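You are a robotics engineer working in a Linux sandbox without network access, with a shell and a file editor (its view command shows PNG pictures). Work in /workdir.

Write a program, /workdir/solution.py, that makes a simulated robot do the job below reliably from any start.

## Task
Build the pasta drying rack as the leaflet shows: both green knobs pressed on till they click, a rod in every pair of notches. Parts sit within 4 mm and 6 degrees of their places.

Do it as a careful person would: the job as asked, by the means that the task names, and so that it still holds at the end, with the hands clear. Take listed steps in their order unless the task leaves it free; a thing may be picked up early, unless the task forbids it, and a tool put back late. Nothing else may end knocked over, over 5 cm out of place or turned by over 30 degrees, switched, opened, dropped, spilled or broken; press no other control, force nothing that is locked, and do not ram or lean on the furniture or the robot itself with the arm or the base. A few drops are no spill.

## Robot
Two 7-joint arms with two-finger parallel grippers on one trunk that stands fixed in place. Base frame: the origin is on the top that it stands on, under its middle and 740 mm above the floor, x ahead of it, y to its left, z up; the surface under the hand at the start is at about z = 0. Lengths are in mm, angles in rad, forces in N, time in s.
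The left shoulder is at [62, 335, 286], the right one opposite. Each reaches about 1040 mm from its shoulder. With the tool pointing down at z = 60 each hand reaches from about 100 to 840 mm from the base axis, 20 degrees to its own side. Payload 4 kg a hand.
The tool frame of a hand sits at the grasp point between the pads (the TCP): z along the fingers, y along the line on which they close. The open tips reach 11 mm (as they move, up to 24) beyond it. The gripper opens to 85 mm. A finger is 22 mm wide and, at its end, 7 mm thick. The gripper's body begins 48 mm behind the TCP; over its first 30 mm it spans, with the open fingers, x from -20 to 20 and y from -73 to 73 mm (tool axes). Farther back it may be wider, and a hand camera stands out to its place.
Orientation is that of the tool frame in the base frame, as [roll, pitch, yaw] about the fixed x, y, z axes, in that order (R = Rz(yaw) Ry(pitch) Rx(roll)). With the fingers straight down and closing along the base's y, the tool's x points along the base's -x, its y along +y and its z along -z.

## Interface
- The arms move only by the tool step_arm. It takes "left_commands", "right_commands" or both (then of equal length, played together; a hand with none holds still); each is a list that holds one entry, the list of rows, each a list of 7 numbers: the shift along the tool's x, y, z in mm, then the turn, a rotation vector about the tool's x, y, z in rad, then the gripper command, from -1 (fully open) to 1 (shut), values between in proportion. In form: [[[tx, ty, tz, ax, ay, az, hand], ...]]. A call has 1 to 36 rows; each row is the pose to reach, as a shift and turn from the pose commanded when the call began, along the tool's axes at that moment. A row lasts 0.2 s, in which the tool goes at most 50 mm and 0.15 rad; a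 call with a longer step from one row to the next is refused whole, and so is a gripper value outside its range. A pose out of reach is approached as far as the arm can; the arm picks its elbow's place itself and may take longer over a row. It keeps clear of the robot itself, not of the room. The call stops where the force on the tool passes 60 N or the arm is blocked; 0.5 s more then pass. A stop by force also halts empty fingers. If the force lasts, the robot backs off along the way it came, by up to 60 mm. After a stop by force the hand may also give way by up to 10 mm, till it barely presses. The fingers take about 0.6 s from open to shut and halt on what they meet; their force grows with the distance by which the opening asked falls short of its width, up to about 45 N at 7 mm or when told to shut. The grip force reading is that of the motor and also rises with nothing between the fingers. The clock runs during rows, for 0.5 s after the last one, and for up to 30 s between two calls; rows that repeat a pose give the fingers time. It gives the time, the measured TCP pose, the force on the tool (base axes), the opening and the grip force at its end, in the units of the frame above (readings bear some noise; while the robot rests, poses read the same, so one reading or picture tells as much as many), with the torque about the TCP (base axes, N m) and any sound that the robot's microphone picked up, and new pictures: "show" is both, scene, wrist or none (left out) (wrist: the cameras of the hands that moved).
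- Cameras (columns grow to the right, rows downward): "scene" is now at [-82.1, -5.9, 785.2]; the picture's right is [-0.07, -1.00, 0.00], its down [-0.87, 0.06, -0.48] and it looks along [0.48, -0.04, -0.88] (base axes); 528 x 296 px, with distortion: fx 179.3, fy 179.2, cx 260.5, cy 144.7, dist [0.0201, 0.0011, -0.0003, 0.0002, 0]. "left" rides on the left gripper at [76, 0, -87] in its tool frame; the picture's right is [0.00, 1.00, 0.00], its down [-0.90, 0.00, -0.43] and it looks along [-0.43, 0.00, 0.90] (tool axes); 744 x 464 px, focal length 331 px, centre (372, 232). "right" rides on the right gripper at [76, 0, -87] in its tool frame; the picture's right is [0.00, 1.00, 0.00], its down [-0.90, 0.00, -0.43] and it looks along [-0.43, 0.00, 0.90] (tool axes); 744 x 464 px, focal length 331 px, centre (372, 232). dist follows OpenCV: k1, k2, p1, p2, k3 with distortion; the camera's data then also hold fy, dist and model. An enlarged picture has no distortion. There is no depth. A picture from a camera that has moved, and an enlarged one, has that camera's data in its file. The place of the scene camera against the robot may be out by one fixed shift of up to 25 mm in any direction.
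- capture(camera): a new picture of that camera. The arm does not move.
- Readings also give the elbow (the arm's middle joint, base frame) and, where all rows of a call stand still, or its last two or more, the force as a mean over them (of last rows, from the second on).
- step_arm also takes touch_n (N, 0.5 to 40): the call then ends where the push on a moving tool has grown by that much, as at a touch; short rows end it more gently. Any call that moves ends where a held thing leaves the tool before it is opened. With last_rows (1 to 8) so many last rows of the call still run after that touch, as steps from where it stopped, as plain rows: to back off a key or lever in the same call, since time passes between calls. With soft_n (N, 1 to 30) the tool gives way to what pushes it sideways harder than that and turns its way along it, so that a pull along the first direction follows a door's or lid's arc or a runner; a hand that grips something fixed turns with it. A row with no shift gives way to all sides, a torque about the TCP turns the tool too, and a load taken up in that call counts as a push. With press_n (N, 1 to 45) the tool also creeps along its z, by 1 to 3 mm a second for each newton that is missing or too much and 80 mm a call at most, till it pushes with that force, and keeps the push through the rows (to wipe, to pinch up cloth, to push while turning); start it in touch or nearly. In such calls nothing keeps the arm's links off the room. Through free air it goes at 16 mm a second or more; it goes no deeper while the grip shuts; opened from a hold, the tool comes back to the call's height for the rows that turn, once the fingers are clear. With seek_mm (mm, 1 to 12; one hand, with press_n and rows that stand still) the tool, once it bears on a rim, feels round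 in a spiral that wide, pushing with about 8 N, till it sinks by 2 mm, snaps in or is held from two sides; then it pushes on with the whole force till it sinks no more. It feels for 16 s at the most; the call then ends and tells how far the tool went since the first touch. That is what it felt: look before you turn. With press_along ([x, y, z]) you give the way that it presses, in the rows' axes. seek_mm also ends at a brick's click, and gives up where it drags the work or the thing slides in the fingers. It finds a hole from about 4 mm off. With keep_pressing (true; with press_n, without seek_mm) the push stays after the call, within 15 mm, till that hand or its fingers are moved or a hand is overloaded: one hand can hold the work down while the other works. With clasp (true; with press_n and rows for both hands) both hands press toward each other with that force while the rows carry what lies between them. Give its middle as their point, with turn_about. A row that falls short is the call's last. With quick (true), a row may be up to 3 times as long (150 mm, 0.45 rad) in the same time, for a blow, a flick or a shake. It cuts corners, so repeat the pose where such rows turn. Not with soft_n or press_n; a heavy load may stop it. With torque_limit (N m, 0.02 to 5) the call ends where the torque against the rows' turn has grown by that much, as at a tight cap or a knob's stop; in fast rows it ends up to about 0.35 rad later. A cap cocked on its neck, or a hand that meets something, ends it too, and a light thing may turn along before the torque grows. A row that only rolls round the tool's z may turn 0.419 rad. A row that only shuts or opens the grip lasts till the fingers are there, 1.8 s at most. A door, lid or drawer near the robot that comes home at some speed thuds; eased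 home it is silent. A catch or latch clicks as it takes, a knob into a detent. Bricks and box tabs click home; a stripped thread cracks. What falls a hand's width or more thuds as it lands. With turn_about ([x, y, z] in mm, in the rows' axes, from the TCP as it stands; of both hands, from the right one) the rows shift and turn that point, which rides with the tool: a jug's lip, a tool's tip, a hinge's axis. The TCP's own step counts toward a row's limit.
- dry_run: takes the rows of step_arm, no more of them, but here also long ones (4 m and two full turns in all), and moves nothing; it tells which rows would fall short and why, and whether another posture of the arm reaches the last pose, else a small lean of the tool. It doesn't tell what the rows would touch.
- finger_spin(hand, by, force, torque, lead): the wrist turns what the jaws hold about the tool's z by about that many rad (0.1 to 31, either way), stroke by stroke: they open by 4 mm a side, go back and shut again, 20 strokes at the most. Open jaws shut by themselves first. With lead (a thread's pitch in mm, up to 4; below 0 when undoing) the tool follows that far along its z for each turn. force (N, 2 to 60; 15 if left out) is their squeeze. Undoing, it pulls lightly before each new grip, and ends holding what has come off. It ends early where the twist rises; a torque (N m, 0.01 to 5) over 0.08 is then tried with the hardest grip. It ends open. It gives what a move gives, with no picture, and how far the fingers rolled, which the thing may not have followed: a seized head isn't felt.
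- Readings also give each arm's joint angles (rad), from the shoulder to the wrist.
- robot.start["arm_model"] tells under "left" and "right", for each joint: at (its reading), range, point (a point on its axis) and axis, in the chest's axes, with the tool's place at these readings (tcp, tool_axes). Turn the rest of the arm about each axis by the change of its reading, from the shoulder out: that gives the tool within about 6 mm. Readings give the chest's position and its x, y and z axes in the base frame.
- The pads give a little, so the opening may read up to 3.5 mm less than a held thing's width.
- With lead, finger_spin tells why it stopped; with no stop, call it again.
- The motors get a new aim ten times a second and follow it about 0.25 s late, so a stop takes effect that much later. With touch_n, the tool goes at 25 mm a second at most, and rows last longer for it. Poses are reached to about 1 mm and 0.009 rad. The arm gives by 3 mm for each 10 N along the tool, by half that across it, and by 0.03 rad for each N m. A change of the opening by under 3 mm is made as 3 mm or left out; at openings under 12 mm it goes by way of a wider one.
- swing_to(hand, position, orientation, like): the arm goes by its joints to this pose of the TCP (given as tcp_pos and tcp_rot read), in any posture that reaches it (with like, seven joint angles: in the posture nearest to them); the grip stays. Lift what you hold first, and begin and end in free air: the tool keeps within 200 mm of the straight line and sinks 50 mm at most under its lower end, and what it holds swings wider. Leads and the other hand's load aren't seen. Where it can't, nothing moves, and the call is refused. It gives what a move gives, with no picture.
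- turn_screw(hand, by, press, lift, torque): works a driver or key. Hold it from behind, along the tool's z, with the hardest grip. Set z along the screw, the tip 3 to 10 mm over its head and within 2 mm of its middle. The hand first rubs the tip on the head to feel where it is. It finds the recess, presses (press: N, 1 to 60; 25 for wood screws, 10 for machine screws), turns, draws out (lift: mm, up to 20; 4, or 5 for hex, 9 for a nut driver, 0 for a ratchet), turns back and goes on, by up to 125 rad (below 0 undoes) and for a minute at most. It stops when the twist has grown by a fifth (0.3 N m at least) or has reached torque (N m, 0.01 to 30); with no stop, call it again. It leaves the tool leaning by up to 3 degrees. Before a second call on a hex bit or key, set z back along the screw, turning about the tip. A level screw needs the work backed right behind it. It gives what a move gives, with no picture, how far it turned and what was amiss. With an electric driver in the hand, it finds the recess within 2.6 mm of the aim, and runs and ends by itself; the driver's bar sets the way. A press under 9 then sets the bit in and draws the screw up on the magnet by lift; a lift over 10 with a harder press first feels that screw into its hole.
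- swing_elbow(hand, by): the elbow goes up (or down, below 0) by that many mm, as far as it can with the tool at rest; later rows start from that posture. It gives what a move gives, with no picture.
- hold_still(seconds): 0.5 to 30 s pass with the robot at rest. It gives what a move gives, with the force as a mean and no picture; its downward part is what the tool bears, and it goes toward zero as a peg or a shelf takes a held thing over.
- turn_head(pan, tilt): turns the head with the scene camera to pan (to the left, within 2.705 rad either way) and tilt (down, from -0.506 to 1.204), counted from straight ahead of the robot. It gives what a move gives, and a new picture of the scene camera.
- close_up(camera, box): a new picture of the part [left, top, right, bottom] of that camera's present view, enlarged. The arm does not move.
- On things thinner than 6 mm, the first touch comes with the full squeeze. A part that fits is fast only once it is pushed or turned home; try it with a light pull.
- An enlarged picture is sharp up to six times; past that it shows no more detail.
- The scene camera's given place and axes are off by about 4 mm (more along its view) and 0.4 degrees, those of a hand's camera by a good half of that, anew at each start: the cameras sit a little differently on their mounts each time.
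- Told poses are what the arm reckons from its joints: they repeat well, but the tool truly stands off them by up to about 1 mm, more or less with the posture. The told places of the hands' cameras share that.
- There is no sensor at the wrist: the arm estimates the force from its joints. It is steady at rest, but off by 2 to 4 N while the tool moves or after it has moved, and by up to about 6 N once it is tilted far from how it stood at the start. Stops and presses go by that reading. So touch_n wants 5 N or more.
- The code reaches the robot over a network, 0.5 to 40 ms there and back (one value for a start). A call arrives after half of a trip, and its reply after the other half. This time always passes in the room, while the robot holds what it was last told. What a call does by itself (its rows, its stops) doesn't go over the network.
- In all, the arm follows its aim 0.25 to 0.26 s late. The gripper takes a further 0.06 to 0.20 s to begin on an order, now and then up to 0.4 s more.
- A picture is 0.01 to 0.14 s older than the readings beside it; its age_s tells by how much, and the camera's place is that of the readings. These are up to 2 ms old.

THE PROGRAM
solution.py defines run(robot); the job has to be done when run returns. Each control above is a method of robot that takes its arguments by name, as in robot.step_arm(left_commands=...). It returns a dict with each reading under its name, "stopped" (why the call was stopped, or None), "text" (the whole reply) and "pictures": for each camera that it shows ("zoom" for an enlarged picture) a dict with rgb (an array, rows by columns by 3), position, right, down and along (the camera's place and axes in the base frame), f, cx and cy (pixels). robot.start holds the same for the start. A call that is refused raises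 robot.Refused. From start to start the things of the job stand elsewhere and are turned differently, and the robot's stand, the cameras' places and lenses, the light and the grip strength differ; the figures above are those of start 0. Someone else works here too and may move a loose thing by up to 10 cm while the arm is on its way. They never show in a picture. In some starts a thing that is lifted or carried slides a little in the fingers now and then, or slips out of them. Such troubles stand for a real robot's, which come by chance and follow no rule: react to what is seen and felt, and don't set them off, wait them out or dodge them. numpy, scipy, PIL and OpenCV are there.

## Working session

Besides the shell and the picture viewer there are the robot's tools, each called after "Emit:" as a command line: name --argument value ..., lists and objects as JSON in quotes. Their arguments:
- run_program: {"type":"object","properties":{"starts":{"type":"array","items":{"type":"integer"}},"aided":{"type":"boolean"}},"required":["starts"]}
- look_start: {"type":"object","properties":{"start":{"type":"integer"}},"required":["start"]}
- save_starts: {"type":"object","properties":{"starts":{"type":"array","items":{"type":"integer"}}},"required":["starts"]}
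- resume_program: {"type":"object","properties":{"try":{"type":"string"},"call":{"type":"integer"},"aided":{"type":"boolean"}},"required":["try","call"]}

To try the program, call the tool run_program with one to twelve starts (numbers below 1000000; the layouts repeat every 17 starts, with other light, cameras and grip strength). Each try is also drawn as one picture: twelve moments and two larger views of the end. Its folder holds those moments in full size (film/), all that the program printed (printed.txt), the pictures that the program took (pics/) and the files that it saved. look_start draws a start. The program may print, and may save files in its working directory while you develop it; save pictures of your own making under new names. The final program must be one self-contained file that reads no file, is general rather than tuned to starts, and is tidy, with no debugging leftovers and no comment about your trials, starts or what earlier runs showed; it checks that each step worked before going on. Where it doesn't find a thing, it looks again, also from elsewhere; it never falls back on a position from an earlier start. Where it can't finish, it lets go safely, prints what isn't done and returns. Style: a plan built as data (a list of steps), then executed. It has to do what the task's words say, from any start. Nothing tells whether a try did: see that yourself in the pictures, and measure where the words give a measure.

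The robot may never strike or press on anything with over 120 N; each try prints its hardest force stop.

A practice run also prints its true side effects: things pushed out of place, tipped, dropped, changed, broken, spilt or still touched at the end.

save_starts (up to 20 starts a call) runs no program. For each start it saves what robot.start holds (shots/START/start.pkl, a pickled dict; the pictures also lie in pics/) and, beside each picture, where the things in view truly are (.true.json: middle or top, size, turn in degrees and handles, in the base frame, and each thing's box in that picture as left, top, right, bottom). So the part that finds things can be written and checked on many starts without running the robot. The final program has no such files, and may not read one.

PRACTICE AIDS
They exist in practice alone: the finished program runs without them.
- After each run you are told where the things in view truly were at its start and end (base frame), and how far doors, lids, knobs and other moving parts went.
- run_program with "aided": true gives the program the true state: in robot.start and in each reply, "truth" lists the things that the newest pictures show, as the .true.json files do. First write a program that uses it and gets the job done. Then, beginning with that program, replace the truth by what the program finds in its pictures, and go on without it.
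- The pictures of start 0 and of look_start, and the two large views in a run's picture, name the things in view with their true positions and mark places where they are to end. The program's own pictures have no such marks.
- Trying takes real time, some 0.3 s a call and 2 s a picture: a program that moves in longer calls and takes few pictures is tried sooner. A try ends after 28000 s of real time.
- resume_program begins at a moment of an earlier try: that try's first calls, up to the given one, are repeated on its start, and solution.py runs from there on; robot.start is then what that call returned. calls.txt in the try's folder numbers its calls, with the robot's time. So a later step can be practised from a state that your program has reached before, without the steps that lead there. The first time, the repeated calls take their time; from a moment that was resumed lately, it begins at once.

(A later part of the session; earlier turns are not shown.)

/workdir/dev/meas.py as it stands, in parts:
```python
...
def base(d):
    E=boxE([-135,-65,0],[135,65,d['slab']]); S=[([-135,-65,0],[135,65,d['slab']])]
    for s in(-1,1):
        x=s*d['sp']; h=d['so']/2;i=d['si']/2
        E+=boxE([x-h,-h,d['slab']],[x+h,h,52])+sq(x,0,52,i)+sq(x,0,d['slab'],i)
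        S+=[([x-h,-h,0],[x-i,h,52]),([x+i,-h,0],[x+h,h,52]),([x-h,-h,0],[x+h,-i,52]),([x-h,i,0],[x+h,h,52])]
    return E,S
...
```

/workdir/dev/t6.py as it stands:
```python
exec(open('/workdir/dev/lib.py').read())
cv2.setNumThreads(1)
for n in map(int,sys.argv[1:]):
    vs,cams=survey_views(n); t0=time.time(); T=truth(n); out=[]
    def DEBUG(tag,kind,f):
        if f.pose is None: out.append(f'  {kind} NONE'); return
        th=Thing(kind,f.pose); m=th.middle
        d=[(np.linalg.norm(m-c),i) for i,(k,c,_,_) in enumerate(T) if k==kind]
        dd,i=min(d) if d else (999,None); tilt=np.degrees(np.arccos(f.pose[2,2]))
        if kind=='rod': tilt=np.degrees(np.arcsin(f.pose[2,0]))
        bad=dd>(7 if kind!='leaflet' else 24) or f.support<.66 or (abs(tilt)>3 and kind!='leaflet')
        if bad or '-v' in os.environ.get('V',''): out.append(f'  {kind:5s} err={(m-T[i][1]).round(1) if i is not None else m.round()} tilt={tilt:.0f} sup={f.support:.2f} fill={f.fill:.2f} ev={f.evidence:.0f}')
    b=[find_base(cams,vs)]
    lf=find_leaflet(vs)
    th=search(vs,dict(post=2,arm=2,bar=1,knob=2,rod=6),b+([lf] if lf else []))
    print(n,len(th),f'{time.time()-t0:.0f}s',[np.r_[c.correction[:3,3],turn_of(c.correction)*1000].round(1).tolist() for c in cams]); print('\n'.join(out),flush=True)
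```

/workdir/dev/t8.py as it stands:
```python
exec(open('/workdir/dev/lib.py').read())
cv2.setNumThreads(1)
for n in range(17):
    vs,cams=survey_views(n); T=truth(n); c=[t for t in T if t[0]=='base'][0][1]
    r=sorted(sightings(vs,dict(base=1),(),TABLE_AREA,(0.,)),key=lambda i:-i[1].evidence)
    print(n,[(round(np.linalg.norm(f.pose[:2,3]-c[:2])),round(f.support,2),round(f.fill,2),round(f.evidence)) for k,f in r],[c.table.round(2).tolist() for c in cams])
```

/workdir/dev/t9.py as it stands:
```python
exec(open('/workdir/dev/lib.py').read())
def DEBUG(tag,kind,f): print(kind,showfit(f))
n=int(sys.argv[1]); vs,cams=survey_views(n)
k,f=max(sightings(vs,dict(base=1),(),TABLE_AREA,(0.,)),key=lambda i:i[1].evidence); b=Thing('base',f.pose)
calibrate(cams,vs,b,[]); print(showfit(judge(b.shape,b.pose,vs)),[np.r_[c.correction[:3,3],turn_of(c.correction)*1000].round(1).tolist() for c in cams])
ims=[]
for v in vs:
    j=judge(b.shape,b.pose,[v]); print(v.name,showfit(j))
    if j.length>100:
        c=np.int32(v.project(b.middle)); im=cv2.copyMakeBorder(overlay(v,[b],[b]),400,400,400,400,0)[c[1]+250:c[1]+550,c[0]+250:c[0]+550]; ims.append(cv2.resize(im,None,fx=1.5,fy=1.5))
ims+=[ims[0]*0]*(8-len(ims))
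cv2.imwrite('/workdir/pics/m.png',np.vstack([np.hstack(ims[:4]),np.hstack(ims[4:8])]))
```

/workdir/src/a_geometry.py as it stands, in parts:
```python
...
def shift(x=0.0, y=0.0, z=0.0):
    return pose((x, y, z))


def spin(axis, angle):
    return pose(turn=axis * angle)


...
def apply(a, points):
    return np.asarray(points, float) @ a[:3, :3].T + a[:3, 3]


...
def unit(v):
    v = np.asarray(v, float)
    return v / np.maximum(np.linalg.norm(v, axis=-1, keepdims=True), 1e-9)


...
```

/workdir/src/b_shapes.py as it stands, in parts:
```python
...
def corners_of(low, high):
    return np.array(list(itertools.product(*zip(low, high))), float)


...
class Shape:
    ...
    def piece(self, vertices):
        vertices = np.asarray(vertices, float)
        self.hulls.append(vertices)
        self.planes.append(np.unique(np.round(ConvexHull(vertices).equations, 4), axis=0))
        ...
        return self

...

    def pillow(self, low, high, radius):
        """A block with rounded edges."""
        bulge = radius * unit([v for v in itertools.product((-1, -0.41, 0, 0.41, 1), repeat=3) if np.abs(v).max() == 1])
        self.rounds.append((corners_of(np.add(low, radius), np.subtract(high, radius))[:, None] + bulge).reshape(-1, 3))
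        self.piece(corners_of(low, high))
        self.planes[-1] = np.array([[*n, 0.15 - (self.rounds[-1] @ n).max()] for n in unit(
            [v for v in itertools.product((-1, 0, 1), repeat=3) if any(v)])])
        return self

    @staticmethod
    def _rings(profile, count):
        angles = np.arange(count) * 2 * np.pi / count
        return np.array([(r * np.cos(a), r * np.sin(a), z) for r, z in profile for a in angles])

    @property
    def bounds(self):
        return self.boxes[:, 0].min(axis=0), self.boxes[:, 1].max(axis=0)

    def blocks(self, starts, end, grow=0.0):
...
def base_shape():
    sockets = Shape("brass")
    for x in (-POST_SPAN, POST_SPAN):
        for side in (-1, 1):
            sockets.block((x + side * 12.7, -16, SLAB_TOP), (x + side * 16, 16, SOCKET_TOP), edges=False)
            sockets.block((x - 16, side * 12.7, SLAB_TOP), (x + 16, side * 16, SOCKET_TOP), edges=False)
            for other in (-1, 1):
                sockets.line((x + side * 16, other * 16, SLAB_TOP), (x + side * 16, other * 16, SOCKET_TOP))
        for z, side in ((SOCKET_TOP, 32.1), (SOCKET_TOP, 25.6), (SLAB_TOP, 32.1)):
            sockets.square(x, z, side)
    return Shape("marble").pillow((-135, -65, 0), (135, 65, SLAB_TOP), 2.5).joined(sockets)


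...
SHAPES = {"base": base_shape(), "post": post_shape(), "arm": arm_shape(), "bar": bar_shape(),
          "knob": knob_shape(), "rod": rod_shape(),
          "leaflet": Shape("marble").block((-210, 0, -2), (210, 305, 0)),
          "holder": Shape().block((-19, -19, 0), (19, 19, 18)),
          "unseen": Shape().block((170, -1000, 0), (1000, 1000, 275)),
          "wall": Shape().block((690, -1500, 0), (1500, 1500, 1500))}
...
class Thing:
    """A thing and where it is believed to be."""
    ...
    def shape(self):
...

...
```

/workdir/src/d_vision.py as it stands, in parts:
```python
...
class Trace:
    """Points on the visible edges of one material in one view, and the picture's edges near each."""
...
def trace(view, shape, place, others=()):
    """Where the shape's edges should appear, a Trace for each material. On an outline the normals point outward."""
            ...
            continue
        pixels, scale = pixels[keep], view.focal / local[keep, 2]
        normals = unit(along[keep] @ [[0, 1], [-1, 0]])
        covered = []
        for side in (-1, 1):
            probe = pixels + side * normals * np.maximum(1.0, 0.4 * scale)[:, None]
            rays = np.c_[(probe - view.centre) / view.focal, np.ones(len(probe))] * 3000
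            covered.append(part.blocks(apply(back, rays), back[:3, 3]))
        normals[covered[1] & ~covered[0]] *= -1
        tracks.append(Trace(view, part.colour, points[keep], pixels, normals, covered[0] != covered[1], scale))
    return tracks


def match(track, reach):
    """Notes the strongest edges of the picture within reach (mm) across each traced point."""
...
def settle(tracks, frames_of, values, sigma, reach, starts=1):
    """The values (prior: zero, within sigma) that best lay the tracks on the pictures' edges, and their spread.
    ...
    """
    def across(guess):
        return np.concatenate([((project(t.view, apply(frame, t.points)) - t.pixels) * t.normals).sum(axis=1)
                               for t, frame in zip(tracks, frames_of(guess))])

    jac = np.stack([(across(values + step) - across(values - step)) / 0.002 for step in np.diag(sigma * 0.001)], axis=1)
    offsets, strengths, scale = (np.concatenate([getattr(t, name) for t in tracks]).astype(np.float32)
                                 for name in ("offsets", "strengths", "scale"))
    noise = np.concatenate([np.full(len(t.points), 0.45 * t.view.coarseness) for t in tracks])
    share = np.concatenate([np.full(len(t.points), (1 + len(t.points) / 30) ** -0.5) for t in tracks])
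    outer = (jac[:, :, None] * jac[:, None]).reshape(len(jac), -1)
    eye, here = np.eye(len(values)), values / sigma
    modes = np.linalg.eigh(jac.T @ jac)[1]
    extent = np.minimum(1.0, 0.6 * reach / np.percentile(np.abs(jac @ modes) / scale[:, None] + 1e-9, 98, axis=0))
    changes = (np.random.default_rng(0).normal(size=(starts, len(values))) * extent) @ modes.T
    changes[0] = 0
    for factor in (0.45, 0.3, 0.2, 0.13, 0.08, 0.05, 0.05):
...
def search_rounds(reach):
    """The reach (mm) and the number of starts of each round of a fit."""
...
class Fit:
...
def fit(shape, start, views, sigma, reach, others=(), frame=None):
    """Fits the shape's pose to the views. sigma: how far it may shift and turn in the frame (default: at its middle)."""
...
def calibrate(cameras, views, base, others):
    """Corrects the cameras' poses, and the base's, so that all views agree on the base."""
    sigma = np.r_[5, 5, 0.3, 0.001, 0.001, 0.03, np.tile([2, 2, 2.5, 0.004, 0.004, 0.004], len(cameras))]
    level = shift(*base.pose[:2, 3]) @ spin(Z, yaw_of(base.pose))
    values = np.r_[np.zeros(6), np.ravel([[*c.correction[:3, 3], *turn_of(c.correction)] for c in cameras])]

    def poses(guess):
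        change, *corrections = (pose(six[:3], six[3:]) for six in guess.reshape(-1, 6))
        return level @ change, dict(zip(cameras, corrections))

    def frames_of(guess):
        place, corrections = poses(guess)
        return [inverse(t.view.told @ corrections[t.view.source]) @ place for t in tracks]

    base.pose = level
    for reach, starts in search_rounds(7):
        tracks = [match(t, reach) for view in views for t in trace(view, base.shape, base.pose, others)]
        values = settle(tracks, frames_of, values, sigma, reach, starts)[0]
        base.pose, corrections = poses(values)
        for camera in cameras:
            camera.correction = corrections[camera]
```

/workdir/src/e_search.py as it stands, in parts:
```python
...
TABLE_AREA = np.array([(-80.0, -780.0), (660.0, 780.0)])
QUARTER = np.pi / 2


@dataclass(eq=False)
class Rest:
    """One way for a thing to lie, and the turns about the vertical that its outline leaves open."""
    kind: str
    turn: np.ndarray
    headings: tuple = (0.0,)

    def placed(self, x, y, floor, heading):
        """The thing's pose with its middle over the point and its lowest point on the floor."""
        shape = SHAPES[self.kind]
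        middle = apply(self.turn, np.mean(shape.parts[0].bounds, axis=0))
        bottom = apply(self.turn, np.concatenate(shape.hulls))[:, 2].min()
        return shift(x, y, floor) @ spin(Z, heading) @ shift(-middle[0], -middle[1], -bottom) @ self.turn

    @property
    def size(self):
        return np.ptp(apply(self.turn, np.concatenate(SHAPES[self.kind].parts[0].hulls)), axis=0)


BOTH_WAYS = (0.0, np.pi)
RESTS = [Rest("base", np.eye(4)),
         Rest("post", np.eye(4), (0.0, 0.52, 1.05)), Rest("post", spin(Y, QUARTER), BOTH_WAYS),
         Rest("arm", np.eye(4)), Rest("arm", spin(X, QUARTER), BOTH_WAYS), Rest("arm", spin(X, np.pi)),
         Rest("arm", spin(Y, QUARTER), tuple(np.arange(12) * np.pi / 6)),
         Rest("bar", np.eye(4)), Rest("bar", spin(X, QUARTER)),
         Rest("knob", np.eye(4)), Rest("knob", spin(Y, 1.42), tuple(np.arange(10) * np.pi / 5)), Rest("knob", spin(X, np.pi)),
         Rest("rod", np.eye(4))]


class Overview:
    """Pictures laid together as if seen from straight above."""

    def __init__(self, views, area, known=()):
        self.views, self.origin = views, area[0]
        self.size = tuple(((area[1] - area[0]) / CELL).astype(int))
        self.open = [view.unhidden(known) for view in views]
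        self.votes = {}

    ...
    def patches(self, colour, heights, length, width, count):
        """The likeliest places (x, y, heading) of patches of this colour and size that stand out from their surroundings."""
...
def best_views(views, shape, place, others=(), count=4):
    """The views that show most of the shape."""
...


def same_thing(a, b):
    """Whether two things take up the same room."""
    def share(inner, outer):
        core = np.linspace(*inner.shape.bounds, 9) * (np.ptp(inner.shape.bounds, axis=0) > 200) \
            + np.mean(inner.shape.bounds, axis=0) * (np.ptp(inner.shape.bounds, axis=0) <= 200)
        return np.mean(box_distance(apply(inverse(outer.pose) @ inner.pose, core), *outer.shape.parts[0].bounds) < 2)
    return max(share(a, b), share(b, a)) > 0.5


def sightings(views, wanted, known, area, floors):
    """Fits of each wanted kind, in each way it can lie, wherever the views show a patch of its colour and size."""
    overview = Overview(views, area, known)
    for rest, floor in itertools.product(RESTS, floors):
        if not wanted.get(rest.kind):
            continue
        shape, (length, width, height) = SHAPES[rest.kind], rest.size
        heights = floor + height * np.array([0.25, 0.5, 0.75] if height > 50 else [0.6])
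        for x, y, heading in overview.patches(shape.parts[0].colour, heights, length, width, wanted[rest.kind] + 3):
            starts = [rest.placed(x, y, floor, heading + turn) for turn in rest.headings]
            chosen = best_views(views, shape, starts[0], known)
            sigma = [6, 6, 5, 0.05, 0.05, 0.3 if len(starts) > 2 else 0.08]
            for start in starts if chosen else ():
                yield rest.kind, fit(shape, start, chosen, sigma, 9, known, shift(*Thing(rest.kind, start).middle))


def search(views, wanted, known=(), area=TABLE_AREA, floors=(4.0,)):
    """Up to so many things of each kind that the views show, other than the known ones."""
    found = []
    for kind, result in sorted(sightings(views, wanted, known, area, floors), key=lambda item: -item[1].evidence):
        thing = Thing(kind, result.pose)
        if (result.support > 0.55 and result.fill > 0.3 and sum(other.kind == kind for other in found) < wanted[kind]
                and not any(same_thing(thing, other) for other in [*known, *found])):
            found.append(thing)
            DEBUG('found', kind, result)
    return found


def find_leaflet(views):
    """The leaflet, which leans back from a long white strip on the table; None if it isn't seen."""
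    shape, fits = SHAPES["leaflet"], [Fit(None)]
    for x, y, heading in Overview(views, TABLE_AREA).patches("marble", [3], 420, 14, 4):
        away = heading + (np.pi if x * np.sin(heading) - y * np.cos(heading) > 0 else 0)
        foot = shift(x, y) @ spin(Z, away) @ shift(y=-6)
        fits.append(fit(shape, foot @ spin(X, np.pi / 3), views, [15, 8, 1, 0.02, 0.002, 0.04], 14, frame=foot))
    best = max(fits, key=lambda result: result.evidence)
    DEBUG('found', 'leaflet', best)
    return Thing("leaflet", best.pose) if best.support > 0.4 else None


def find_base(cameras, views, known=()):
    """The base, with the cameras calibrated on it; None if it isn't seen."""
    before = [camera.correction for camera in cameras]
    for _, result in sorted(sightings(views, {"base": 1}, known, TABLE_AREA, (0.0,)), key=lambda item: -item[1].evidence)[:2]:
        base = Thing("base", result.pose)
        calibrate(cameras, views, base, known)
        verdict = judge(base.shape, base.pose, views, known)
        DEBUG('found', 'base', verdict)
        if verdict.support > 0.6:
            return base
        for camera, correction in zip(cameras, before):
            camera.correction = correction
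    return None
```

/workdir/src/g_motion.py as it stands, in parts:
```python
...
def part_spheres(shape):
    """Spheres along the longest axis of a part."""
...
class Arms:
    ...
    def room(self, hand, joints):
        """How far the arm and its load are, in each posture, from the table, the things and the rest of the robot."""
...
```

View /workdir/pics/m.png

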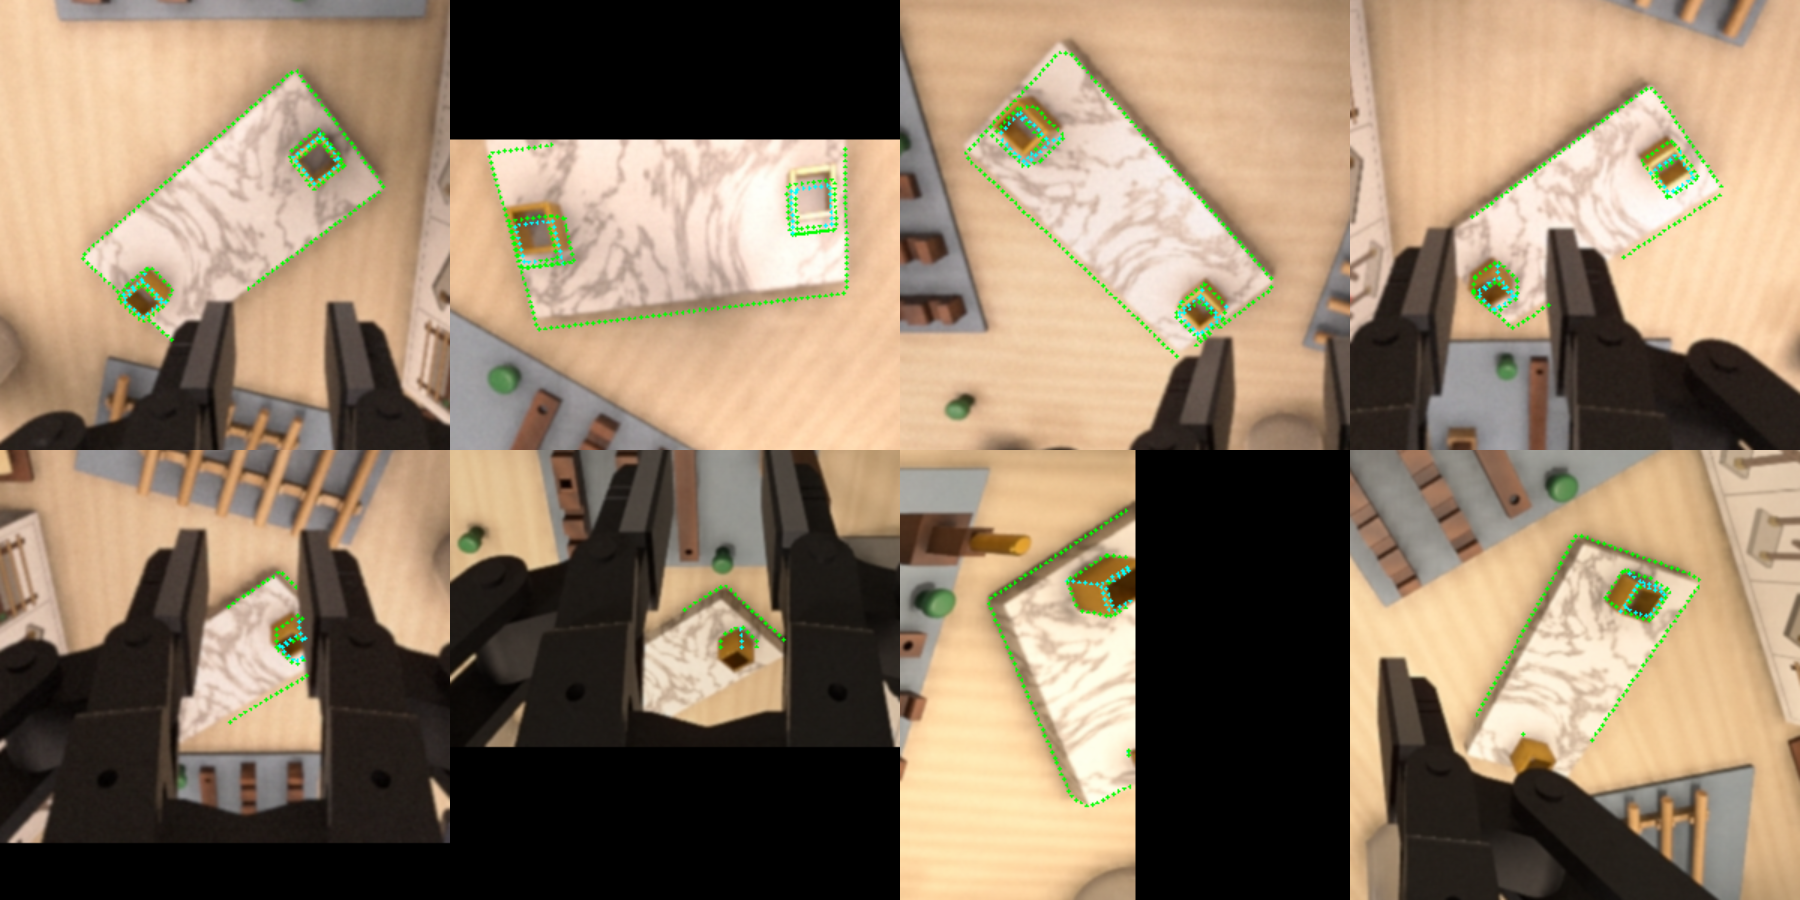

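```bash
cd /workdir && python3 - <<'EOF'
p='/workdir/src/b_shapes.py'; s=open(p).read()
old=s[s.index('    def pillow('):s.index('    @staticmethod\n    def _rings')]
new='''    def slab(self, low, high, radius):
        """A block with rounded edges, of whose outline only the upper edges count: its sides lie in shadow."""
        bulge = radius * unit([v for v in itertools.product((-1, -0.41, 0, 0.41, 1), repeat=3) if np.abs(v).max() == 1])
        surface = (corners_of(np.add(low, radius), np.subtract(high, radius))[:, None] + bulge).reshape(-1, 3)
        self.rounds.append(surface[surface[:, 2] > high[2] - 1.01 * radius])
        self.piece(corners_of(low, high))
        self.planes[-1] = np.array([[*n, 0.15 - (surface @ n).max()] for n in unit(
            [v for v in itertools.product((-1, 0, 1), repeat=3) if any(v)])])
        return self

'''
s=s.replace(old,new).replace('.pillow(','.slab(')
open(p,'w').write(s)

p='/workdir/src/d_vision.py'; s=open(p).read()
s=s.replace('''        normals[covered[1] & ~covered[0]] *= -1
        tracks.append(Trace(view, part.colour, points[keep], pixels, normals, covered[0] != covered[1], scale))
''','''        normals[covered[1] & ~covered[0]] *= -1
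        outline = covered[0] != covered[1]
        shown = outline | (which[keep] < len(part.edges))
        if shown.any():
            tracks.append(Trace(view, part.colour, *(a[shown] for a in (points[keep], pixels, normals, outline, scale))))
''')
s=s.replace('''    noise = np.concatenate([np.full''','''    offsets -= across(values)[:, None]
    noise = np.concatenate([np.full''')
s=s.replace('''    base.pose = level
    for reach, starts in search_rounds(7):
        tracks = [match(t, reach) for view in views for t in trace(view, base.shape, base.pose, others)]
        values = settle(tracks, frames_of, values, sigma, reach, starts)[0]
        base.pose, corrections = poses(values)
''','''    places = [fit(base.shape, level, [view], [5, 5, 3, 0.003, 0.003, 0.02], 9, others).pose for view in views]
    for reach, width in ((1.2, 12), (1.2, 4), (1.5, 1.5), (0.8, 0.8)):
        tracks = [match(t, reach) for view, place in zip(views, places) for t in trace(view, base.shape, place, others)]
        values = settle(tracks, frames_of, values, sigma, width)[0]
        base.pose, corrections = poses(values)
        places = places if width > 4 else [base.pose] * len(views)
''')
open(p,'w').write(s)

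p='/workdir/src/e_search.py'; s=open(p).read()
s=s.replace('''    headings: tuple = (0.0,)
''','''    odds: float = 1.0
    headings: tuple = (0.0,)
''').replace('''"""One way for a thing to lie, and the turns about the vertical that its outline leaves open."""''','''"""One way for a thing to lie, how likely it is, and the turns about the vertical that its footprint leaves open."""''')
old=s[s.index('RESTS = ['):s.index('class Overview')]
s=s.replace(old,'''RESTS = [Rest("base", np.eye(4)),
         Rest("post", np.eye(4), 1.0, (0.0, 0.52, 1.05)),
         Rest("post", spin(Y, QUARTER), 0.75, BOTH_WAYS),
         Rest("arm", np.eye(4)),
         Rest("arm", spin(X, QUARTER), 0.75, BOTH_WAYS),
         Rest("arm", spin(X, np.pi), 0.75),
         Rest("arm", spin(Y, QUARTER), 0.5, tuple(np.arange(12) * np.pi / 6)),
         Rest("bar", np.eye(4)),
         Rest("bar", spin(X, QUARTER), 0.6),
         Rest("knob", np.eye(4)),
         Rest("knob", spin(Y, 1.42), 0.9, tuple(np.arange(10) * np.pi / 5)),
         Rest("knob", spin(X, np.pi), 0.8),
         Rest("rod", np.eye(4))]


''')
old=s[s.index('def same_thing'):s.index('def find_leaflet')]
s=s.replace(old,'''def same_thing(a, b):
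    """Whether two things of one material take up much the same room."""
    if a.shape.parts[0].colour != b.shape.parts[0].colour:
        return False
    near = cdist(*(apply(thing.pose, part_spheres(thing.shape)[:, :3]) * [1, 1, 0.5] for thing in (a, b))) < 17
    return max(near.any(axis=0).mean(), near.any(axis=1).mean()) > 0.5


def sightings(views, wanted, known, area, floors):
    """Fits of each wanted kind, in each way it can lie, wherever the views show a patch of its colour and size."""
    overview = Overview(views, area, known)
    for rest in (rest for rest in RESTS if wanted.get(rest.kind)):
        shape, (length, width, height) = SHAPES[rest.kind], rest.size
        for floor in floors[rest.kind]:
            heights = floor + height * np.array([0.25, 0.5, 0.75] if height > 50 else [0.6])
            for x, y, heading in overview.patches(shape.parts[0].colour, heights, length, width, wanted[rest.kind] + 3):
                starts = [rest.placed(x, y, floor, heading + turn) for turn in rest.headings]
                chosen = best_views(views, shape, starts[0], known)
                sigma = [6, 6, 2, 0.02, 0.03, 0.3 if len(starts) > 2 else 0.08]
                for start in starts if chosen else ():
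                    frame = shift(*Thing(rest.kind, start).middle) @ spin(Z, heading)
                    yield rest, fit(shape, start, chosen, sigma, 9, known, frame)


def search(views, wanted, known=(), area=TABLE_AREA, floors=LOW_FLOORS):
    """Up to so many things of each kind that the views show, other than the known ones."""
    merit = {}
    for rest, result in sorted(sightings(views, wanted, known, area, floors), key=lambda s: -s[0].odds * s[1].evidence):
        thing = Thing(rest.kind, result.pose)
        if result.support > 0.55 and result.fill > 0.3 and not any(same_thing(thing, other) for other in [*known, *merit]):
            merit[thing] = result.support + 0.5 * rest.odds
            thing.result = result
    ranked = sorted(merit, key=merit.get, reverse=True)
    found = [thing for kind, count in wanted.items() for thing in [t for t in ranked if t.kind == kind][:count]]
    for thing in ranked: DEBUG('found' if thing in found else 'spare', thing.kind, thing.result)
    return found


''')
s=s.replace('''QUARTER = np.pi / 2
''','''QUARTER = np.pi / 2
LOW_FLOORS = {"base": [0], "post": [5], "arm": [5], "bar": [5], "knob": [4], "rod": [20, 4]}
''').replace("TABLE_AREA, (0.0,))","TABLE_AREA, LOW_FLOORS)")
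open(p,'w').write(s)
p='/workdir/dev/t6.py'; s=open(p).read()
s=s.replace("        if bad or","        if kind=='leaflet' and i is None and f.support>.66: return\n        if kind=='base': bad=dd>1.5 or f.support<.8\n        if bad or").replace("f'  {kind:5s}","f'  {tag} {kind:5s}").replace("abs(tilt)>3","abs(tilt)>5")
open(p,'w').write(s)
EOF
sed -i 's/(0.,))/LOW_FLOORS)/' dev/t9.py dev/t8.py
export OMP_NUM_THREADS=1 OPENBLAS_NUM_THREADS=1; (python3 dev/t6.py 0 1 2 3 4 5 6 7 8 > /tmp/a.txt & python3 dev/t6.py 9 10 11 12 13 14 15 16 > /tmp/b.txt; wait); cat /tmp/a.txt /tmp/b.txt
```

```text
0 13 40s [[-0.1, 0.0, -2.9, -0.7, 1.5, 1.8], [-2.1, 2.0, 2.8, 3.1, 4.5, 0.0]]
  found rod   err=[-1.2 -9.2 -2.5] tilt=-1 sup=0.71 fill=0.91 ev=770
  spare bar   err=[ 188.2 -716.5    0.5] tilt=86 sup=0.85 fill=0.77 ev=1641
1 13 32s [[1.9, -0.3, -2.6, 1.3, 3.5, -0.9], [2.0, 4.4, -1.8, -3.0, 2.5, -4.0]]
  found rod   err=[ -5.6   1.3 -13. ] tilt=-3 sup=0.72 fill=0.88 ev=673
  found rod   err=[-0.5 -4.3  2.2] tilt=1 sup=0.65 fill=0.85 ev=528
  spare bar   err=[ 164.9 -663.2   -0.9] tilt=85 sup=0.83 fill=0.80 ev=1182
2 13 34s [[4.2, -1.2, 6.4, 2.0, 2.7, -1.6], [1.5, -0.6, -0.4, -1.1, 4.6, 2.0]]
  spare bar   err=[ 144.2 -709.1    2.4] tilt=85 sup=0.86 fill=0.82 ev=1660
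3 13 32s [[1.5, 1.3, -3.9, -3.7, -2.6, 4.2], [1.5, 0.2, -5.6, -1.3, 2.7, 4.0]]
  spare bar   err=[ 167.4 -674.    -1.6] tilt=85 sup=0.84 fill=0.84 ev=1213
4 13 40s [[0.4, 1.6, -0.5, 3.4, -3.3, -1.6], [-3.5, -0.1, -0.0, 0.2, 3.2, -2.5]]
  found base  err=[-1.2  1.2 -0. ] tilt=0 sup=0.92 fill=0.81 ev=6626
  spare bar   err=[ 155.  -709.7   -2.2] tilt=85 sup=0.87 fill=0.82 ev=1558
5 13 37s [[-0.2, 2.8, -6.1, -1.0, -3.1, 0.3], [1.4, 2.6, 3.8, 2.6, 2.1, -0.5]]
  spare bar   err=[ 136.3 -683.    -2.3] tilt=85 sup=0.88 fill=0.82 ev=1488
6 13 35s [[1.7, 3.0, -4.3, 4.2, -2.2, -5.3], [0.2, 2.1, -2.9, -1.5, -2.2, -0.5]]
  spare bar   err=[ 162.6 -681.1    1.3] tilt=85 sup=0.89 fill=0.83 ev=1756
7 13 45s [[-0.2, 1.1, -0.1, 0.2, -2.5, -5.8], [1.7, 0.4, 4.6, 1.5, 0.4, -3.9]]
  spare bar   err=[ 167.6 -674.3   -0.4] tilt=85 sup=0.78 fill=0.81 ev=1366
8 13 44s [[3.6, -1.3, 0.1, -4.1, -7.1, 1.8], [0.8, -0.1, -8.3, 0.6, 4.7, 2.6]]
  spare bar   err=[ 180.2 -687.3    1.3] tilt=85 sup=0.75 fill=0.82 ev=1090
9 13 41s [[0.8, 1.5, -0.4, 5.6, -0.9, -0.6], [1.6, 2.4, 0.8, 1.5, 5.9, -8.9]]
  found rod   err=[-2.2  1.1 -7.2] tilt=1 sup=0.77 fill=0.93 ev=1061
  found post  err=[-4.6  3.6 -3.4] tilt=0 sup=0.60 fill=0.59 ev=400
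  spare bar   err=[ 168.6 -702.8   -1.7] tilt=84 sup=0.80 fill=0.80 ev=1108
10 13 35s [[1.3, 0.6, -1.0, 2.4, 1.4, 4.2], [0.4, -0.4, -3.0, -2.5, -3.1, 0.5]]
  found knob  err=[-2.1 -0.6  0.2] tilt=82 sup=0.94 fill=0.85 ev=395
  spare bar   err=[ 179.8 -671.     2.9] tilt=87 sup=0.69 fill=0.71 ev=929
11 13 32s [[-1.6, -1.3, 3.8, 2.0, -1.3, -0.7], [1.1, 0.8, -0.5, 4.2, 3.9, 2.6]]
  found rod   err=[ -1.1 -12.3  -6.6] tilt=-3 sup=0.69 fill=0.84 ev=792
  spare bar   err=[ 186.5 -672.    -0.5] tilt=85 sup=0.84 fill=0.79 ev=1354
12 13 35s [[0.2, 0.2, -4.5, -2.0, -1.2, -3.2], [-0.9, 0.9, 1.0, 0.1, -0.6, 0.9]]
  spare bar   err=[ 170.6 -687.9    1.8] tilt=84 sup=0.86 fill=0.79 ev=1393
13 13 43s [[2.4, 4.7, -2.0, -3.1, 0.4, 5.1], [-0.8, 1.0, -0.3, 1.8, 0.6, 0.6]]
  found base  err=[-1.4 -0.7 -0.1] tilt=0 sup=0.81 fill=0.77 ev=4635
  found leaflet err=[-22.4  -0.5   4.4] tilt=61 sup=0.63 fill=0.98 ev=1475
  found bar   err=[-2.6 -2.   3.5] tilt=2 sup=0.59 fill=0.69 ev=787
  spare bar   err=[ 151.  -662.9   -0.1] tilt=84 sup=0.77 fill=0.86 ev=1123
  found knob  err=[-3.3  0.3 -1.7] tilt=1 sup=0.56 fill=0.57 ev=65
14 13 39s [[-1.1, -0.6, -0.5, -3.2, 4.4, 3.3], [-1.2, 1.2, 3.8, 3.5, 1.4, -3.1]]
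  spare bar   err=[ 168.2 -680.4   -1.9] tilt=85 sup=0.86 fill=0.82 ev=1591
15 13 43s [[0.9, -0.7, 4.6, 0.8, -1.3, 0.8], [0.1, 2.6, -1.7, 4.1, 0.6, 4.5]]
  found knob  err=[196.7 287.9  -6.9] tilt=179 sup=0.84 fill=0.72 ev=270
  spare bar   err=[ 152.2 -645.7   -1.1] tilt=85 sup=0.87 fill=0.81 ev=1498
16 13 43s [[-2.6, -1.2, 5.9, 0.7, 3.0, -4.0], [-2.3, -0.4, 0.1, 0.6, 0.5, 2.1]]
  found rod   err=[-2.3 -5.  -5.1] tilt=1 sup=0.74 fill=0.89 ev=1051
  spare bar   err=[ 174.3 -638.9    7.8] tilt=84 sup=0.86 fill=0.79 ev=1797
```

```bash
cd /workdir && cat dev/exp4.py | cut -c1-220; echo ------; cat dev/exp6.py | cut -c1-220; echo -----; cat dev/exp7.py | cut -c1-220; grep -h "stop=" runs/0{08,09,10,11,12,13,14}*/printed.txt | cut -c1-330 | grep -v "stop=None.*\[\]$" | head -12
```

```text
def run(robot):
    print(list(robot.start.keys()), list(robot.start.get('pictures',{})))
    L,R=setup(robot); h=R
    base=Thing('base',shift(306.6,-72.2,0)@spin(Z,np.radians(-85.1)))
    posts=[Thing('post',base.pose@shift(sx,0,SLAB_TOP)) for sx in (-105,105)]
    arms=[None,Thing('arm',posts[1].pose@shift(0,0,SHOULDER)@spin(Z,np.pi/2))]
    placed=[base]+posts+arms[1:]
    for k,(x,y,yaw) in enumerate([(204,275,-64)]):
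        arm=Thing('arm',shift(x,y,8)@spin(Z,np.radians(yaw)))
        G=shift(0,0,28)@TOOL_DOWN
        h.opening=40
        sw(h,shift(300,-200,400)@spin(Z,-.5)@TOOL_DOWN)
        T=shift(20,-60,300)@arm.pose@G
        h.go(T)
        h.go(shift(0,0,110)@arm.pose@G)
        v=h.look(); f=fit(arm.shape,arm.pose,[v],[3,3,.7,.003,.003,.03],5); arm.pose=f.pose; print('arm',showfit(f)); dump('arm',[v],[arm])
        st=h.go(arm.pose@G,speed=25); state(h,'down',st)
        h.set_opening(0); state(h,'closed')
        grip=inverse(h.pose)@arm.pose
        st=h.go(shift(0,0,40)@h.aim,speed=15); state(h,'lifted',st)
        post=posts[0]
        goal=post.pose@shift(0,0,SHOULDER)@spin(Z,np.pi/2)
        h.go(shift(10,-30,280)@h.aim)
        side=shift(0,0,49.5+12)@goal@shift(0,32,0)@inverse(grip)
        h.go(shift(0,0,20)@side); h.go(side)
        v=h.look(); arm.pose=v.tool@grip
        z=h.zoom(v,apply(post.pose,[[0,0,190],[0,0,250]]),35)
        f=fit(arm.shape,arm.pose,[v,z],[3,.7,2,.006,.03,.01],4,frame=v.tool); print('grip was',show(grip)); grip=inverse(v.tool)@f.pose; arm.pose=f.pose; print('held',showfit(f),'grip',show(grip))
        f=fit(post.shape,post.pose,[v,z],[.7,.7,.7,.02,.02,.04],4,[arm,base],frame=post.pose); post.pose=f.pose; print('post',showfit(f),'top',apply(post.pose,[0,0,225]))
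        dump('side',[v,z],[arm,post,base])
        goal=pose(apply(post.pose,[0,0,SHOULDER]),goal[:3,:3])
        h.go(shift(0,0,49.5+4)@goal@inverse(grip),rest=1); print('   rel',rel(goal,h.pose@grip))
        state(h,'before')
        st=h.go(h.aim@shift(0,0,60),touch_n=10); state(h,'insert',st); print('   rel',rel(goal,h.pose@grip))
        h.set_opening(40); state(h,'opened'); h.go(shift(0,0,70)@h.aim)
        v=h.look(); f=fit(arm.shape,goal,[v],[3,3,3,.02,.02,.04],5,placed); arm.pose=f.pose; print('placed',showfit(f),'rel',rel(goal,f.pose)); placed.append(arm); arms[0]=arm; dump('placed',[v],placed)
    h.go(shift(0,0,50)@h.aim); h.go(shift(250,-480,400)@TOOL_DOWN)
    h=L
    bar=Thing('bar',shift(347,281,8)@spin(Z,np.radians(-85)))
    G=shift(-30,0,26)@TOOL_DOWN
    h.opening=36
    sw(h,shift(20,0,200)@bar.pose@G); h.go(shift(0,0,110)@bar.pose@G)
    v=h.look(); f=fit(bar.shape,bar.pose,[v],[3,3,.5,.003,.003,.03],5); bar.pose=f.pose; print('bar',showfit(f)); dump('bar',[v],[bar])
    st=h.go(bar.pose@G,speed=25); state(h,'down',st)
    h.set_opening(0); state(h,'closed')
    grip=inverse(h.pose)@bar.pose
    st=h.go(shift(0,0,40)@h.aim,speed=15); state(h,'lifted',st)
    h.go(shift(30,0,260)@h.aim)
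    goal=base.pose@shift(0,0,SLAB_TOP+SHOULDER+ARM_HEIGHT)
    side=shift(0,0,23.5+12)@goal@shift(0,28,0)@inverse(grip)
    h.go(shift(0,0,20)@side); h.go(side)
    v=h.look(); bar.pose=v.tool@grip
    z=h.zoom(v,apply(posts[0].pose,[[0,0,210],[0,0,250]]),35)
    vs=[v]+([z] if z else [])
    f=fit(bar.shape,bar.pose,vs,[3,.7,2,.006,.03,.01],4,frame=v.tool); print('grip was',show(grip)); grip=inverse(v.tool)@f.pose; bar.pose=f.pose; print('held',showfit(f),'grip',show(grip))
    for post in posts:
        f=fit(post.shape,post.pose,vs,[.7,.7,.7,.02,.02,.04],4,[bar,base]+arms,frame=post.pose); print('post',showfit(f),'top',apply(f.pose,[0,0,249]))
    dump('side',vs,[bar]+placed)
    h.go(shift(0,0,23.5+4)@goal@inverse(grip),rest=1); print('   rel',rel(goal,h.pose@grip))
    v=h.look(); bar.pose=v.tool@grip; dump('over',[v],[bar]+placed)
    st=h.go(h.aim@shift(0,0,35),touch_n=8); state(h,'insert',st); print('   rel',rel(goal,h.pose@grip))
    h.set_opening(36); h.go(shift(0,0,70)@h.aim); bar.pose=goal; placed.append(bar)
    for k,(x,y,z) in enumerate([(498,186,8),(467,38,0)]):
        knob=Thing('knob',shift(x,y,z)@spin(Z,0.0))
        G=shift(0,0,24+8)@TOOL_DOWN
        h.opening=44
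        h.go(shift(0,0,320)@knob.pose@G); h.go(shift(0,0,70)@knob.pose@G)
        v=h.look(); z=h.zoom(v,knob.middle,25); f=fit(knob.shape,knob.pose,[v,z],[3,3,.5,.003,.003,.001],5); knob.pose=f.pose; print('knob',showfit(f)); dump('knob',[z],[knob])
        st=h.go(knob.pose@G,speed=25); state(h,'down',st)
        h.set_opening(0); state(h,'closed')
        grip=inverse(h.pose)@knob.pose
        st=h.go(shift(0,0,40)@h.aim,speed=15); h.go(shift(0,0,280)@h.aim)
        post=posts[k]
        goal=pose(apply(post.pose,[0,0,SHOULDER+ARM_HEIGHT+BAR_HEIGHT]),knob.pose[:3,:3])
        h.go(shift(0,0,11.5+40)@goal@inverse(grip)); h.go(shift(0,0,11.5+16)@goal@inverse(grip))
        v=h.look(); knob.pose=v.tool@grip; z=h.zoom(v,apply(post.pose,[[0,0,240],[0,0,290]]),20)
        f=fit(knob.shape,knob.pose,[v,z],[3,.7,2,.006,.05,.001],4,frame=v.tool); print('grip was',show(grip)); grip=inverse(v.tool)@f.pose; knob.pose=f.pose; print('held',showfit(f),'grip',show(grip))
        f=fit(post.shape,post.pose,[v,z],[.7,.7,.7,.02,.02,.04],4,[knob,bar,base]+arms,frame=post.pose); print('post',showfit(f),'top',apply(f.pose,[0,0,249]))
        dump('side',[z],placed+[knob])
        h.go(shift(0,0,11.5+4)@goal@inverse(grip),rest=1); print('   rel',rel(goal,h.pose@grip))
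        st=h.go(h.aim@shift(0,0,20),touch_n=6); state(h,'insert',st); print('   rel',rel(goal,h.pose@grip))
        for F in ([6,10,14,18,22,28,35] if k==0 else [30]):
            st=h.press(F,-Z,rows=7); state(h,f'press{F}',st); print('   rel',rel(goal,h.pose@grip))
        v=h.look(); knob.pose=v.tool@grip; z=h.zoom(v,knob.middle,25)
        f=fit(knob.shape,knob.pose,[v,z],[3,.7,4,.006,.05,.001],6,frame=v.tool); print('held',showfit(f),rel(goal,f.pose)); knob.pose=f.pose; dump('pressed',[z],placed+[knob])
        h.set_opening(44); state(h,'opened'); h.go(shift(0,0,50)@h.aim)
        v=h.look(); z=h.zoom(v,knob.middle,25); f=fit(knob.shape,goal,[v,z],[1,1,4,.006,.006,.001],6); print('placed',showfit(f),rel(goal,f.pose)); knob.pose=f.pose; placed.append(knob); dump('placed',[z],placed)
------
def run(robot):
    L,R=setup(robot); h=L; h.opening=0
    base=Thing('base',shift(306.6,-72.2,0)@spin(Z,np.radians(-85.1)))
    posts=[Thing('post',base.pose@shift(sx,0,SLAB_TOP)) for sx in (-105,105)]
    arms=[Thing('arm',p.pose@shift(0,0,SHOULDER)@spin(Z,np.pi/2)) for p in posts]
    bar=Thing('bar',base.pose@shift(0,0,SLAB_TOP+SHOULDER+ARM_HEIGHT))
    placed=[base,bar]+posts+arms
    grip=shift(0,0,30)@TOOL_DOWN; knob=Thing('knob',h.pose@grip)
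    for k in range(2):
        if k==1:
            knob=Thing('knob',shift(467,38,0)@spin(Z,np.pi))
            G=shift(0,0,24+6)@TOOL_DOWN
            h.opening=44; h.go(shift(0,0,60)@h.aim); h.go(shift(520,38,400)@TOOL_DOWN)
            print('skip second'); return
        post=posts[k]
        goal=pose(apply(post.pose,[0,0,SHOULDER+ARM_HEIGHT+BAR_HEIGHT]),knob.pose[:3,:3])
        h.go(shift(0,0,11.5+50)@goal@inverse(grip))
        vs=[]
        for off in [(-70,0,20),(-25,0,15),(0,0,28)]:
            h.go(shift(0,0,11.5+off[2])@goal@inverse(grip)@shift(off[0],0,0))
            v=h.look(); knob.pose=v.tool@grip; z=h.zoom(v,apply(post.pose,[[0,0,238],[0,0,250]]),12); z2=h.zoom(v,knob.middle,18)
            f=fit(knob.shape,knob.pose,[v,z2],[3,.7,2,.006,.05,.001],4,frame=v.tool); grip=inverse(v.tool)@f.pose; knob.pose=f.pose; print('held',showfit(f),'grip',show(grip))
            f=fit(post.shape,post.pose,[z],[.3,.3,.5,.02,.02,.01],4,[knob,bar,base]+arms,frame=post.pose); print('post',showfit(f),'top',apply(f.pose,[0,0,249]))
            dump('side',[z,z2],[Thing('post',f.pose),bar,knob]); vs.append(z)
        f=fit(post.shape,post.pose,vs,[.3,.3,1.5,.02,.02,.01],4,[bar,base]+arms,frame=post.pose); print('post all',showfit(f),'top',apply(f.pose,[0,0,249])); post.pose=f.pose
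        goal=pose(apply(post.pose,[0,0,PIN_TOP])-[0,0,11.3],goal[:3,:3])
        h.go(shift(0,0,11.5+4)@goal@inverse(grip),rest=1)
        for j in range(3):
            e=(h.pose@grip)[:2,3]-goal[:2,3]; print('   rel',rel(goal,h.pose@grip))
            if np.abs(e).max()<.55: break
            h.go(shift(*-e)@h.aim,rest=1)
        st=h.go(shift(0,0,-20)@h.aim,touch_n=6); state(h,'insert',st); print('   rel',rel(goal,h.pose@grip))
        if (inverse(goal)@h.pose@grip)[2,3]>9.5: print('MISS'); return
        for F in [6,10,14,18,22,26]:
            st=h.press(F,-Z,rows=7); state(h,f'press{F}',st); print('   rel',rel(goal,h.pose@grip))
        v=h.look(); knob.pose=v.tool@grip; z=h.zoom(v,knob.middle,25)
        f=fit(knob.shape,knob.pose,[v,z],[3,.7,4,.006,.05,.001],6,frame=v.tool); print('held',showfit(f),rel(goal,f.pose)); knob.pose=f.pose; dump('pressed',[z],placed+[knob])
        h.set_opening(44); state(h,'opened'); h.go(shift(0,0,50)@h.aim)
        v=h.look(); z=h.zoom(v,knob.middle,25); f=fit(knob.shape,goal,[v,z],[1,1,4,.006,.006,.001],6); print('placed',showfit(f),rel(goal,f.pose)); knob.pose=f.pose; placed.append(knob); dump('placed',[z],placed)
-----
def run(robot):
    L,R=setup(robot); h=R
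    L.go(shift(400,480,380)@spin(Z,.5)@TOOL_DOWN)
    base=Thing('base',shift(306.6,-72.2,0)@spin(Z,np.radians(-85.1)))
    posts=[Thing('post',base.pose@shift(sx,0,SLAB_TOP)) for sx in (-105,105)]
    arms=[Thing('arm',p.pose@shift(0,0,SHOULDER)@spin(Z,np.pi/2)) for p in posts]
    bar=Thing('bar',base.pose@shift(0,0,SLAB_TOP+SHOULDER+ARM_HEIGHT))
    placed=[base,bar]+posts+arms
    R.correction=pose((-.6,.9,1.4))
    for k,(x,n) in enumerate([(435,110),(395,75),(355,40),(315,-40)]):
        rod=Thing('rod',shift(x,-394,26)@spin(Z,-np.pi/2))
        G=shift(-50,0,17)@TOOL_DOWN
        h.opening=26
        h.go(shift(0,0,330)@rod.pose@G); h.go(shift(0,0,110)@rod.pose@G)
        v=h.look(); f=fit(rod.shape,rod.pose,[v],[3,3,.5,.001,.003,.03],5); rod.pose=f.pose; print('rod',showfit(f)); dump('rod',[v],[rod])
        st=h.go(rod.pose@G,speed=25); state(h,'down',st)
        h.set_opening(0); state(h,'closed')
        grip=inverse(h.pose)@rod.pose
        st=h.go(shift(0,0,30)@h.aim,speed=10); h.go(shift(0,0,270)@h.aim)
        goal=base.pose@shift(0,n,SLAB_TOP+SHOULDER+NOTCH_FLOOR+ROD_RADIUS)
        h.go(shift(0,0,80)@goal@inverse(grip)); h.go(shift(0,0,40)@goal@inverse(grip))
        v=h.look(); rod.pose=v.tool@grip
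        f=fit(rod.shape,rod.pose,[v],[3,.7,2,.001,.03,.01],4,frame=v.tool); print('grip was',show(grip)); grip=inverse(v.tool)@f.pose; rod.pose=f.pose; print('held',showfit(f),'grip',show(grip))
        for a in arms:
            f=fit(a.shape,a.pose,[v],[3,3,.7,.01,.02,.03],5,[rod]+[p for p in placed if p is not a]); print('arm',showfit(f))
            if f.good: a.pose=f.pose
        dump('hover',[v],placed+[rod])
        ends=[apply(a.pose,[n,0,22]) for a in arms]
        d=ends[1]-ends[0]; goal=pose(np.mean(ends,0))@spin(Z,np.arctan2(d[1],d[0]))
        h.go(shift(0,0,14)@goal@inverse(grip),rest=1); print('   rel',rel(goal,h.pose@grip))
        st=h.go(shift(0,0,-20)@h.aim,touch_n=6); state(h,'insert',st); print('   rel',rel(goal,h.pose@grip))
        h.set_opening(24); state(h,'opened'); h.go(shift(0,0,80)@h.aim,speed=20)
        v=h.look(); f=fit(rod.shape,goal,[v],[3,3,2,.001,.01,.02],5,placed); print('placed',showfit(f),rel(goal,f.pose)); rod.pose=f.pose; placed.append(rod)
        for a in arms:
            f=fit(a.shape,a.pose,[v],[3,3,.7,.01,.02,.03],5,[p for p in placed if p is not a]); print('arm',showfit(f))
            if f.good: a.pose=f.pose
        dump('placed',[v],placed)
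down: t=134.0 stop=None [212.6 233.1 180.5] rpy[-179.68    0.29  -68.18] F=[ 0.9  0.3 -2.3] M=[0.06, 0.16, -0.08] w=40.4 gf=0.2 ['right hand out of reach, approached as far as the arm can: row 4 (row 4: joint 6, 7 at its end (1 is at the shoulder); short by 25.0 mm and 0.017 rad)']
lifted: t=136.6 stop=None [211.8 231.2 206.1] rpy[-179.68    0.29  -68.75] F=[0.9 0.8 1.3] M=[-0.14, 0.12, -0.04] w=0.0 gf=30.0 ['right hand out of reach, approached as far as the arm can: row 3 (row 3: joint 6, 7 at its end (1 is at the shoulder); short by 14.0 mm and 0.0 rad)']
insert: t=176.2 stop=stopped in row 1 (left hand): the force on the tool changed by as much as was asked; the commanded pose now lies on the row's line, as far along as the tool got [304.  -42.9 273.6] rpy[179.91   0.17  95.  ] F=[-1.   2.8  0.5] M=[-0.43, -0.12, -0.07] w=22.1 gf=44.9 ["stopped in row 1 (left hand): the force on
insert: t=143.9 stop=stopped in row 2 (right hand): the force on the tool changed by as much as was asked; the commanded pose now lies on the row's line, as far along as the tool got [296.   32.3 252.8] rpy[ 179.74   -0.23 -174.98] F=[-0.7 -1.3  3. ] M=[0.09, -0.12, -0.01] w=22.1 gf=44.8 ["stopped in row 2 (right hand): the forc
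insert: t=172.5 stop=stopped in row 1 (left hand): the force on the tool changed by as much as was asked; the commanded pose now lies on the row's line, as far along as the tool got [303.8 -42.6 274.1] rpy[179.97   0.29  95.  ] F=[-0.8  2.   1.4] M=[-0.47, -0.44, 0.06] w=22.1 gf=44.6 ["stopped in row 1 (left hand): the force on 
insert: t=194.3 stop=stopped in row 1 (left hand): the force on the tool changed by as much as was asked; the commanded pose now lies on the row's line, as far along as the tool got [296.4  33.3 301.1] rpy[-179.56   -1.78 -179.79] F=[-0.5  2.1  1.7] M=[-0.21, -0.17, -0.04] w=24.8 gf=44.8 ["stopped in row 1 (left hand): the force
down: t=220.6 stop=stopped in row 4 (left hand): the force on the tool passed its limit at 84 N (the readings are from after the stop); the commanded pose is now the measured one [486.1  44.8 136.5] rpy[-179.22   -8.82 -179.39] F=[1.8 1.6 6. ] M=[-0.25, 0.65, -0.11] w=44.4 gf=0.0 ['stops so far: 2, the hardest at 84 N', 'stopped
closed: t=222.1 stop=None [486.3  44.6 137.6] rpy[-179.11   -8.59 -179.39] F=[2.1 0.9 4.9] M=[-0.03, 0.56, 0.03] w=0.0 gf=35.7 ['stops so far: 2, the hardest at 84 N']
insert: t=199.6 stop=stopped in row 1 (left hand): the force on the tool changed by as much as was asked; the commanded pose now lies on the row's line, as far along as the tool got [298.8  32.7 291.9] rpy[-179.79   -1.89 -179.79] F=[1.3 1.1 4.2] M=[-0.15, 0.02, -0.09] w=24.8 gf=45.1 ["stopped in row 1 (left hand): the force on 
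press14: t=205.4 stop=None [298.6  32.6 290.3] rpy[-179.74   -1.66 -179.79] F=[ 2.1  1.1 15. ] M=[-0.28, 0.25, -0.13] w=24.8 gf=45.1 ['heard: snap']
down: t=228.7 stop=None [ 353.6 -455.7  308.3] rpy[-179.79    0.29 -129.66] F=[-1.6 -1.5  0.6] M=[0.13, -0.31, 0.1] w=26.4 gf=0.1 ['right hand out of reach, approached as far as the arm can: row 3 (row 3: joint 6, 7 at its end (1 is at the shoulder); short by 12.0 mm and 0.035 rad)']
down: t=246.8 stop=None [ 371.6 -341.3  291.7] rpy[-179.28    0.69 -105.31] F=[ 0.  -1.   0.8] M=[0.06, 0.15, 0.13] w=26.8 gf=0.1 ['right hand out of reach, approached as far as the arm can: row 2 (row 2: joint 6, 7 at its end (1 is at the shoulder); short by 12.0 mm and 0.017 rad)']
```

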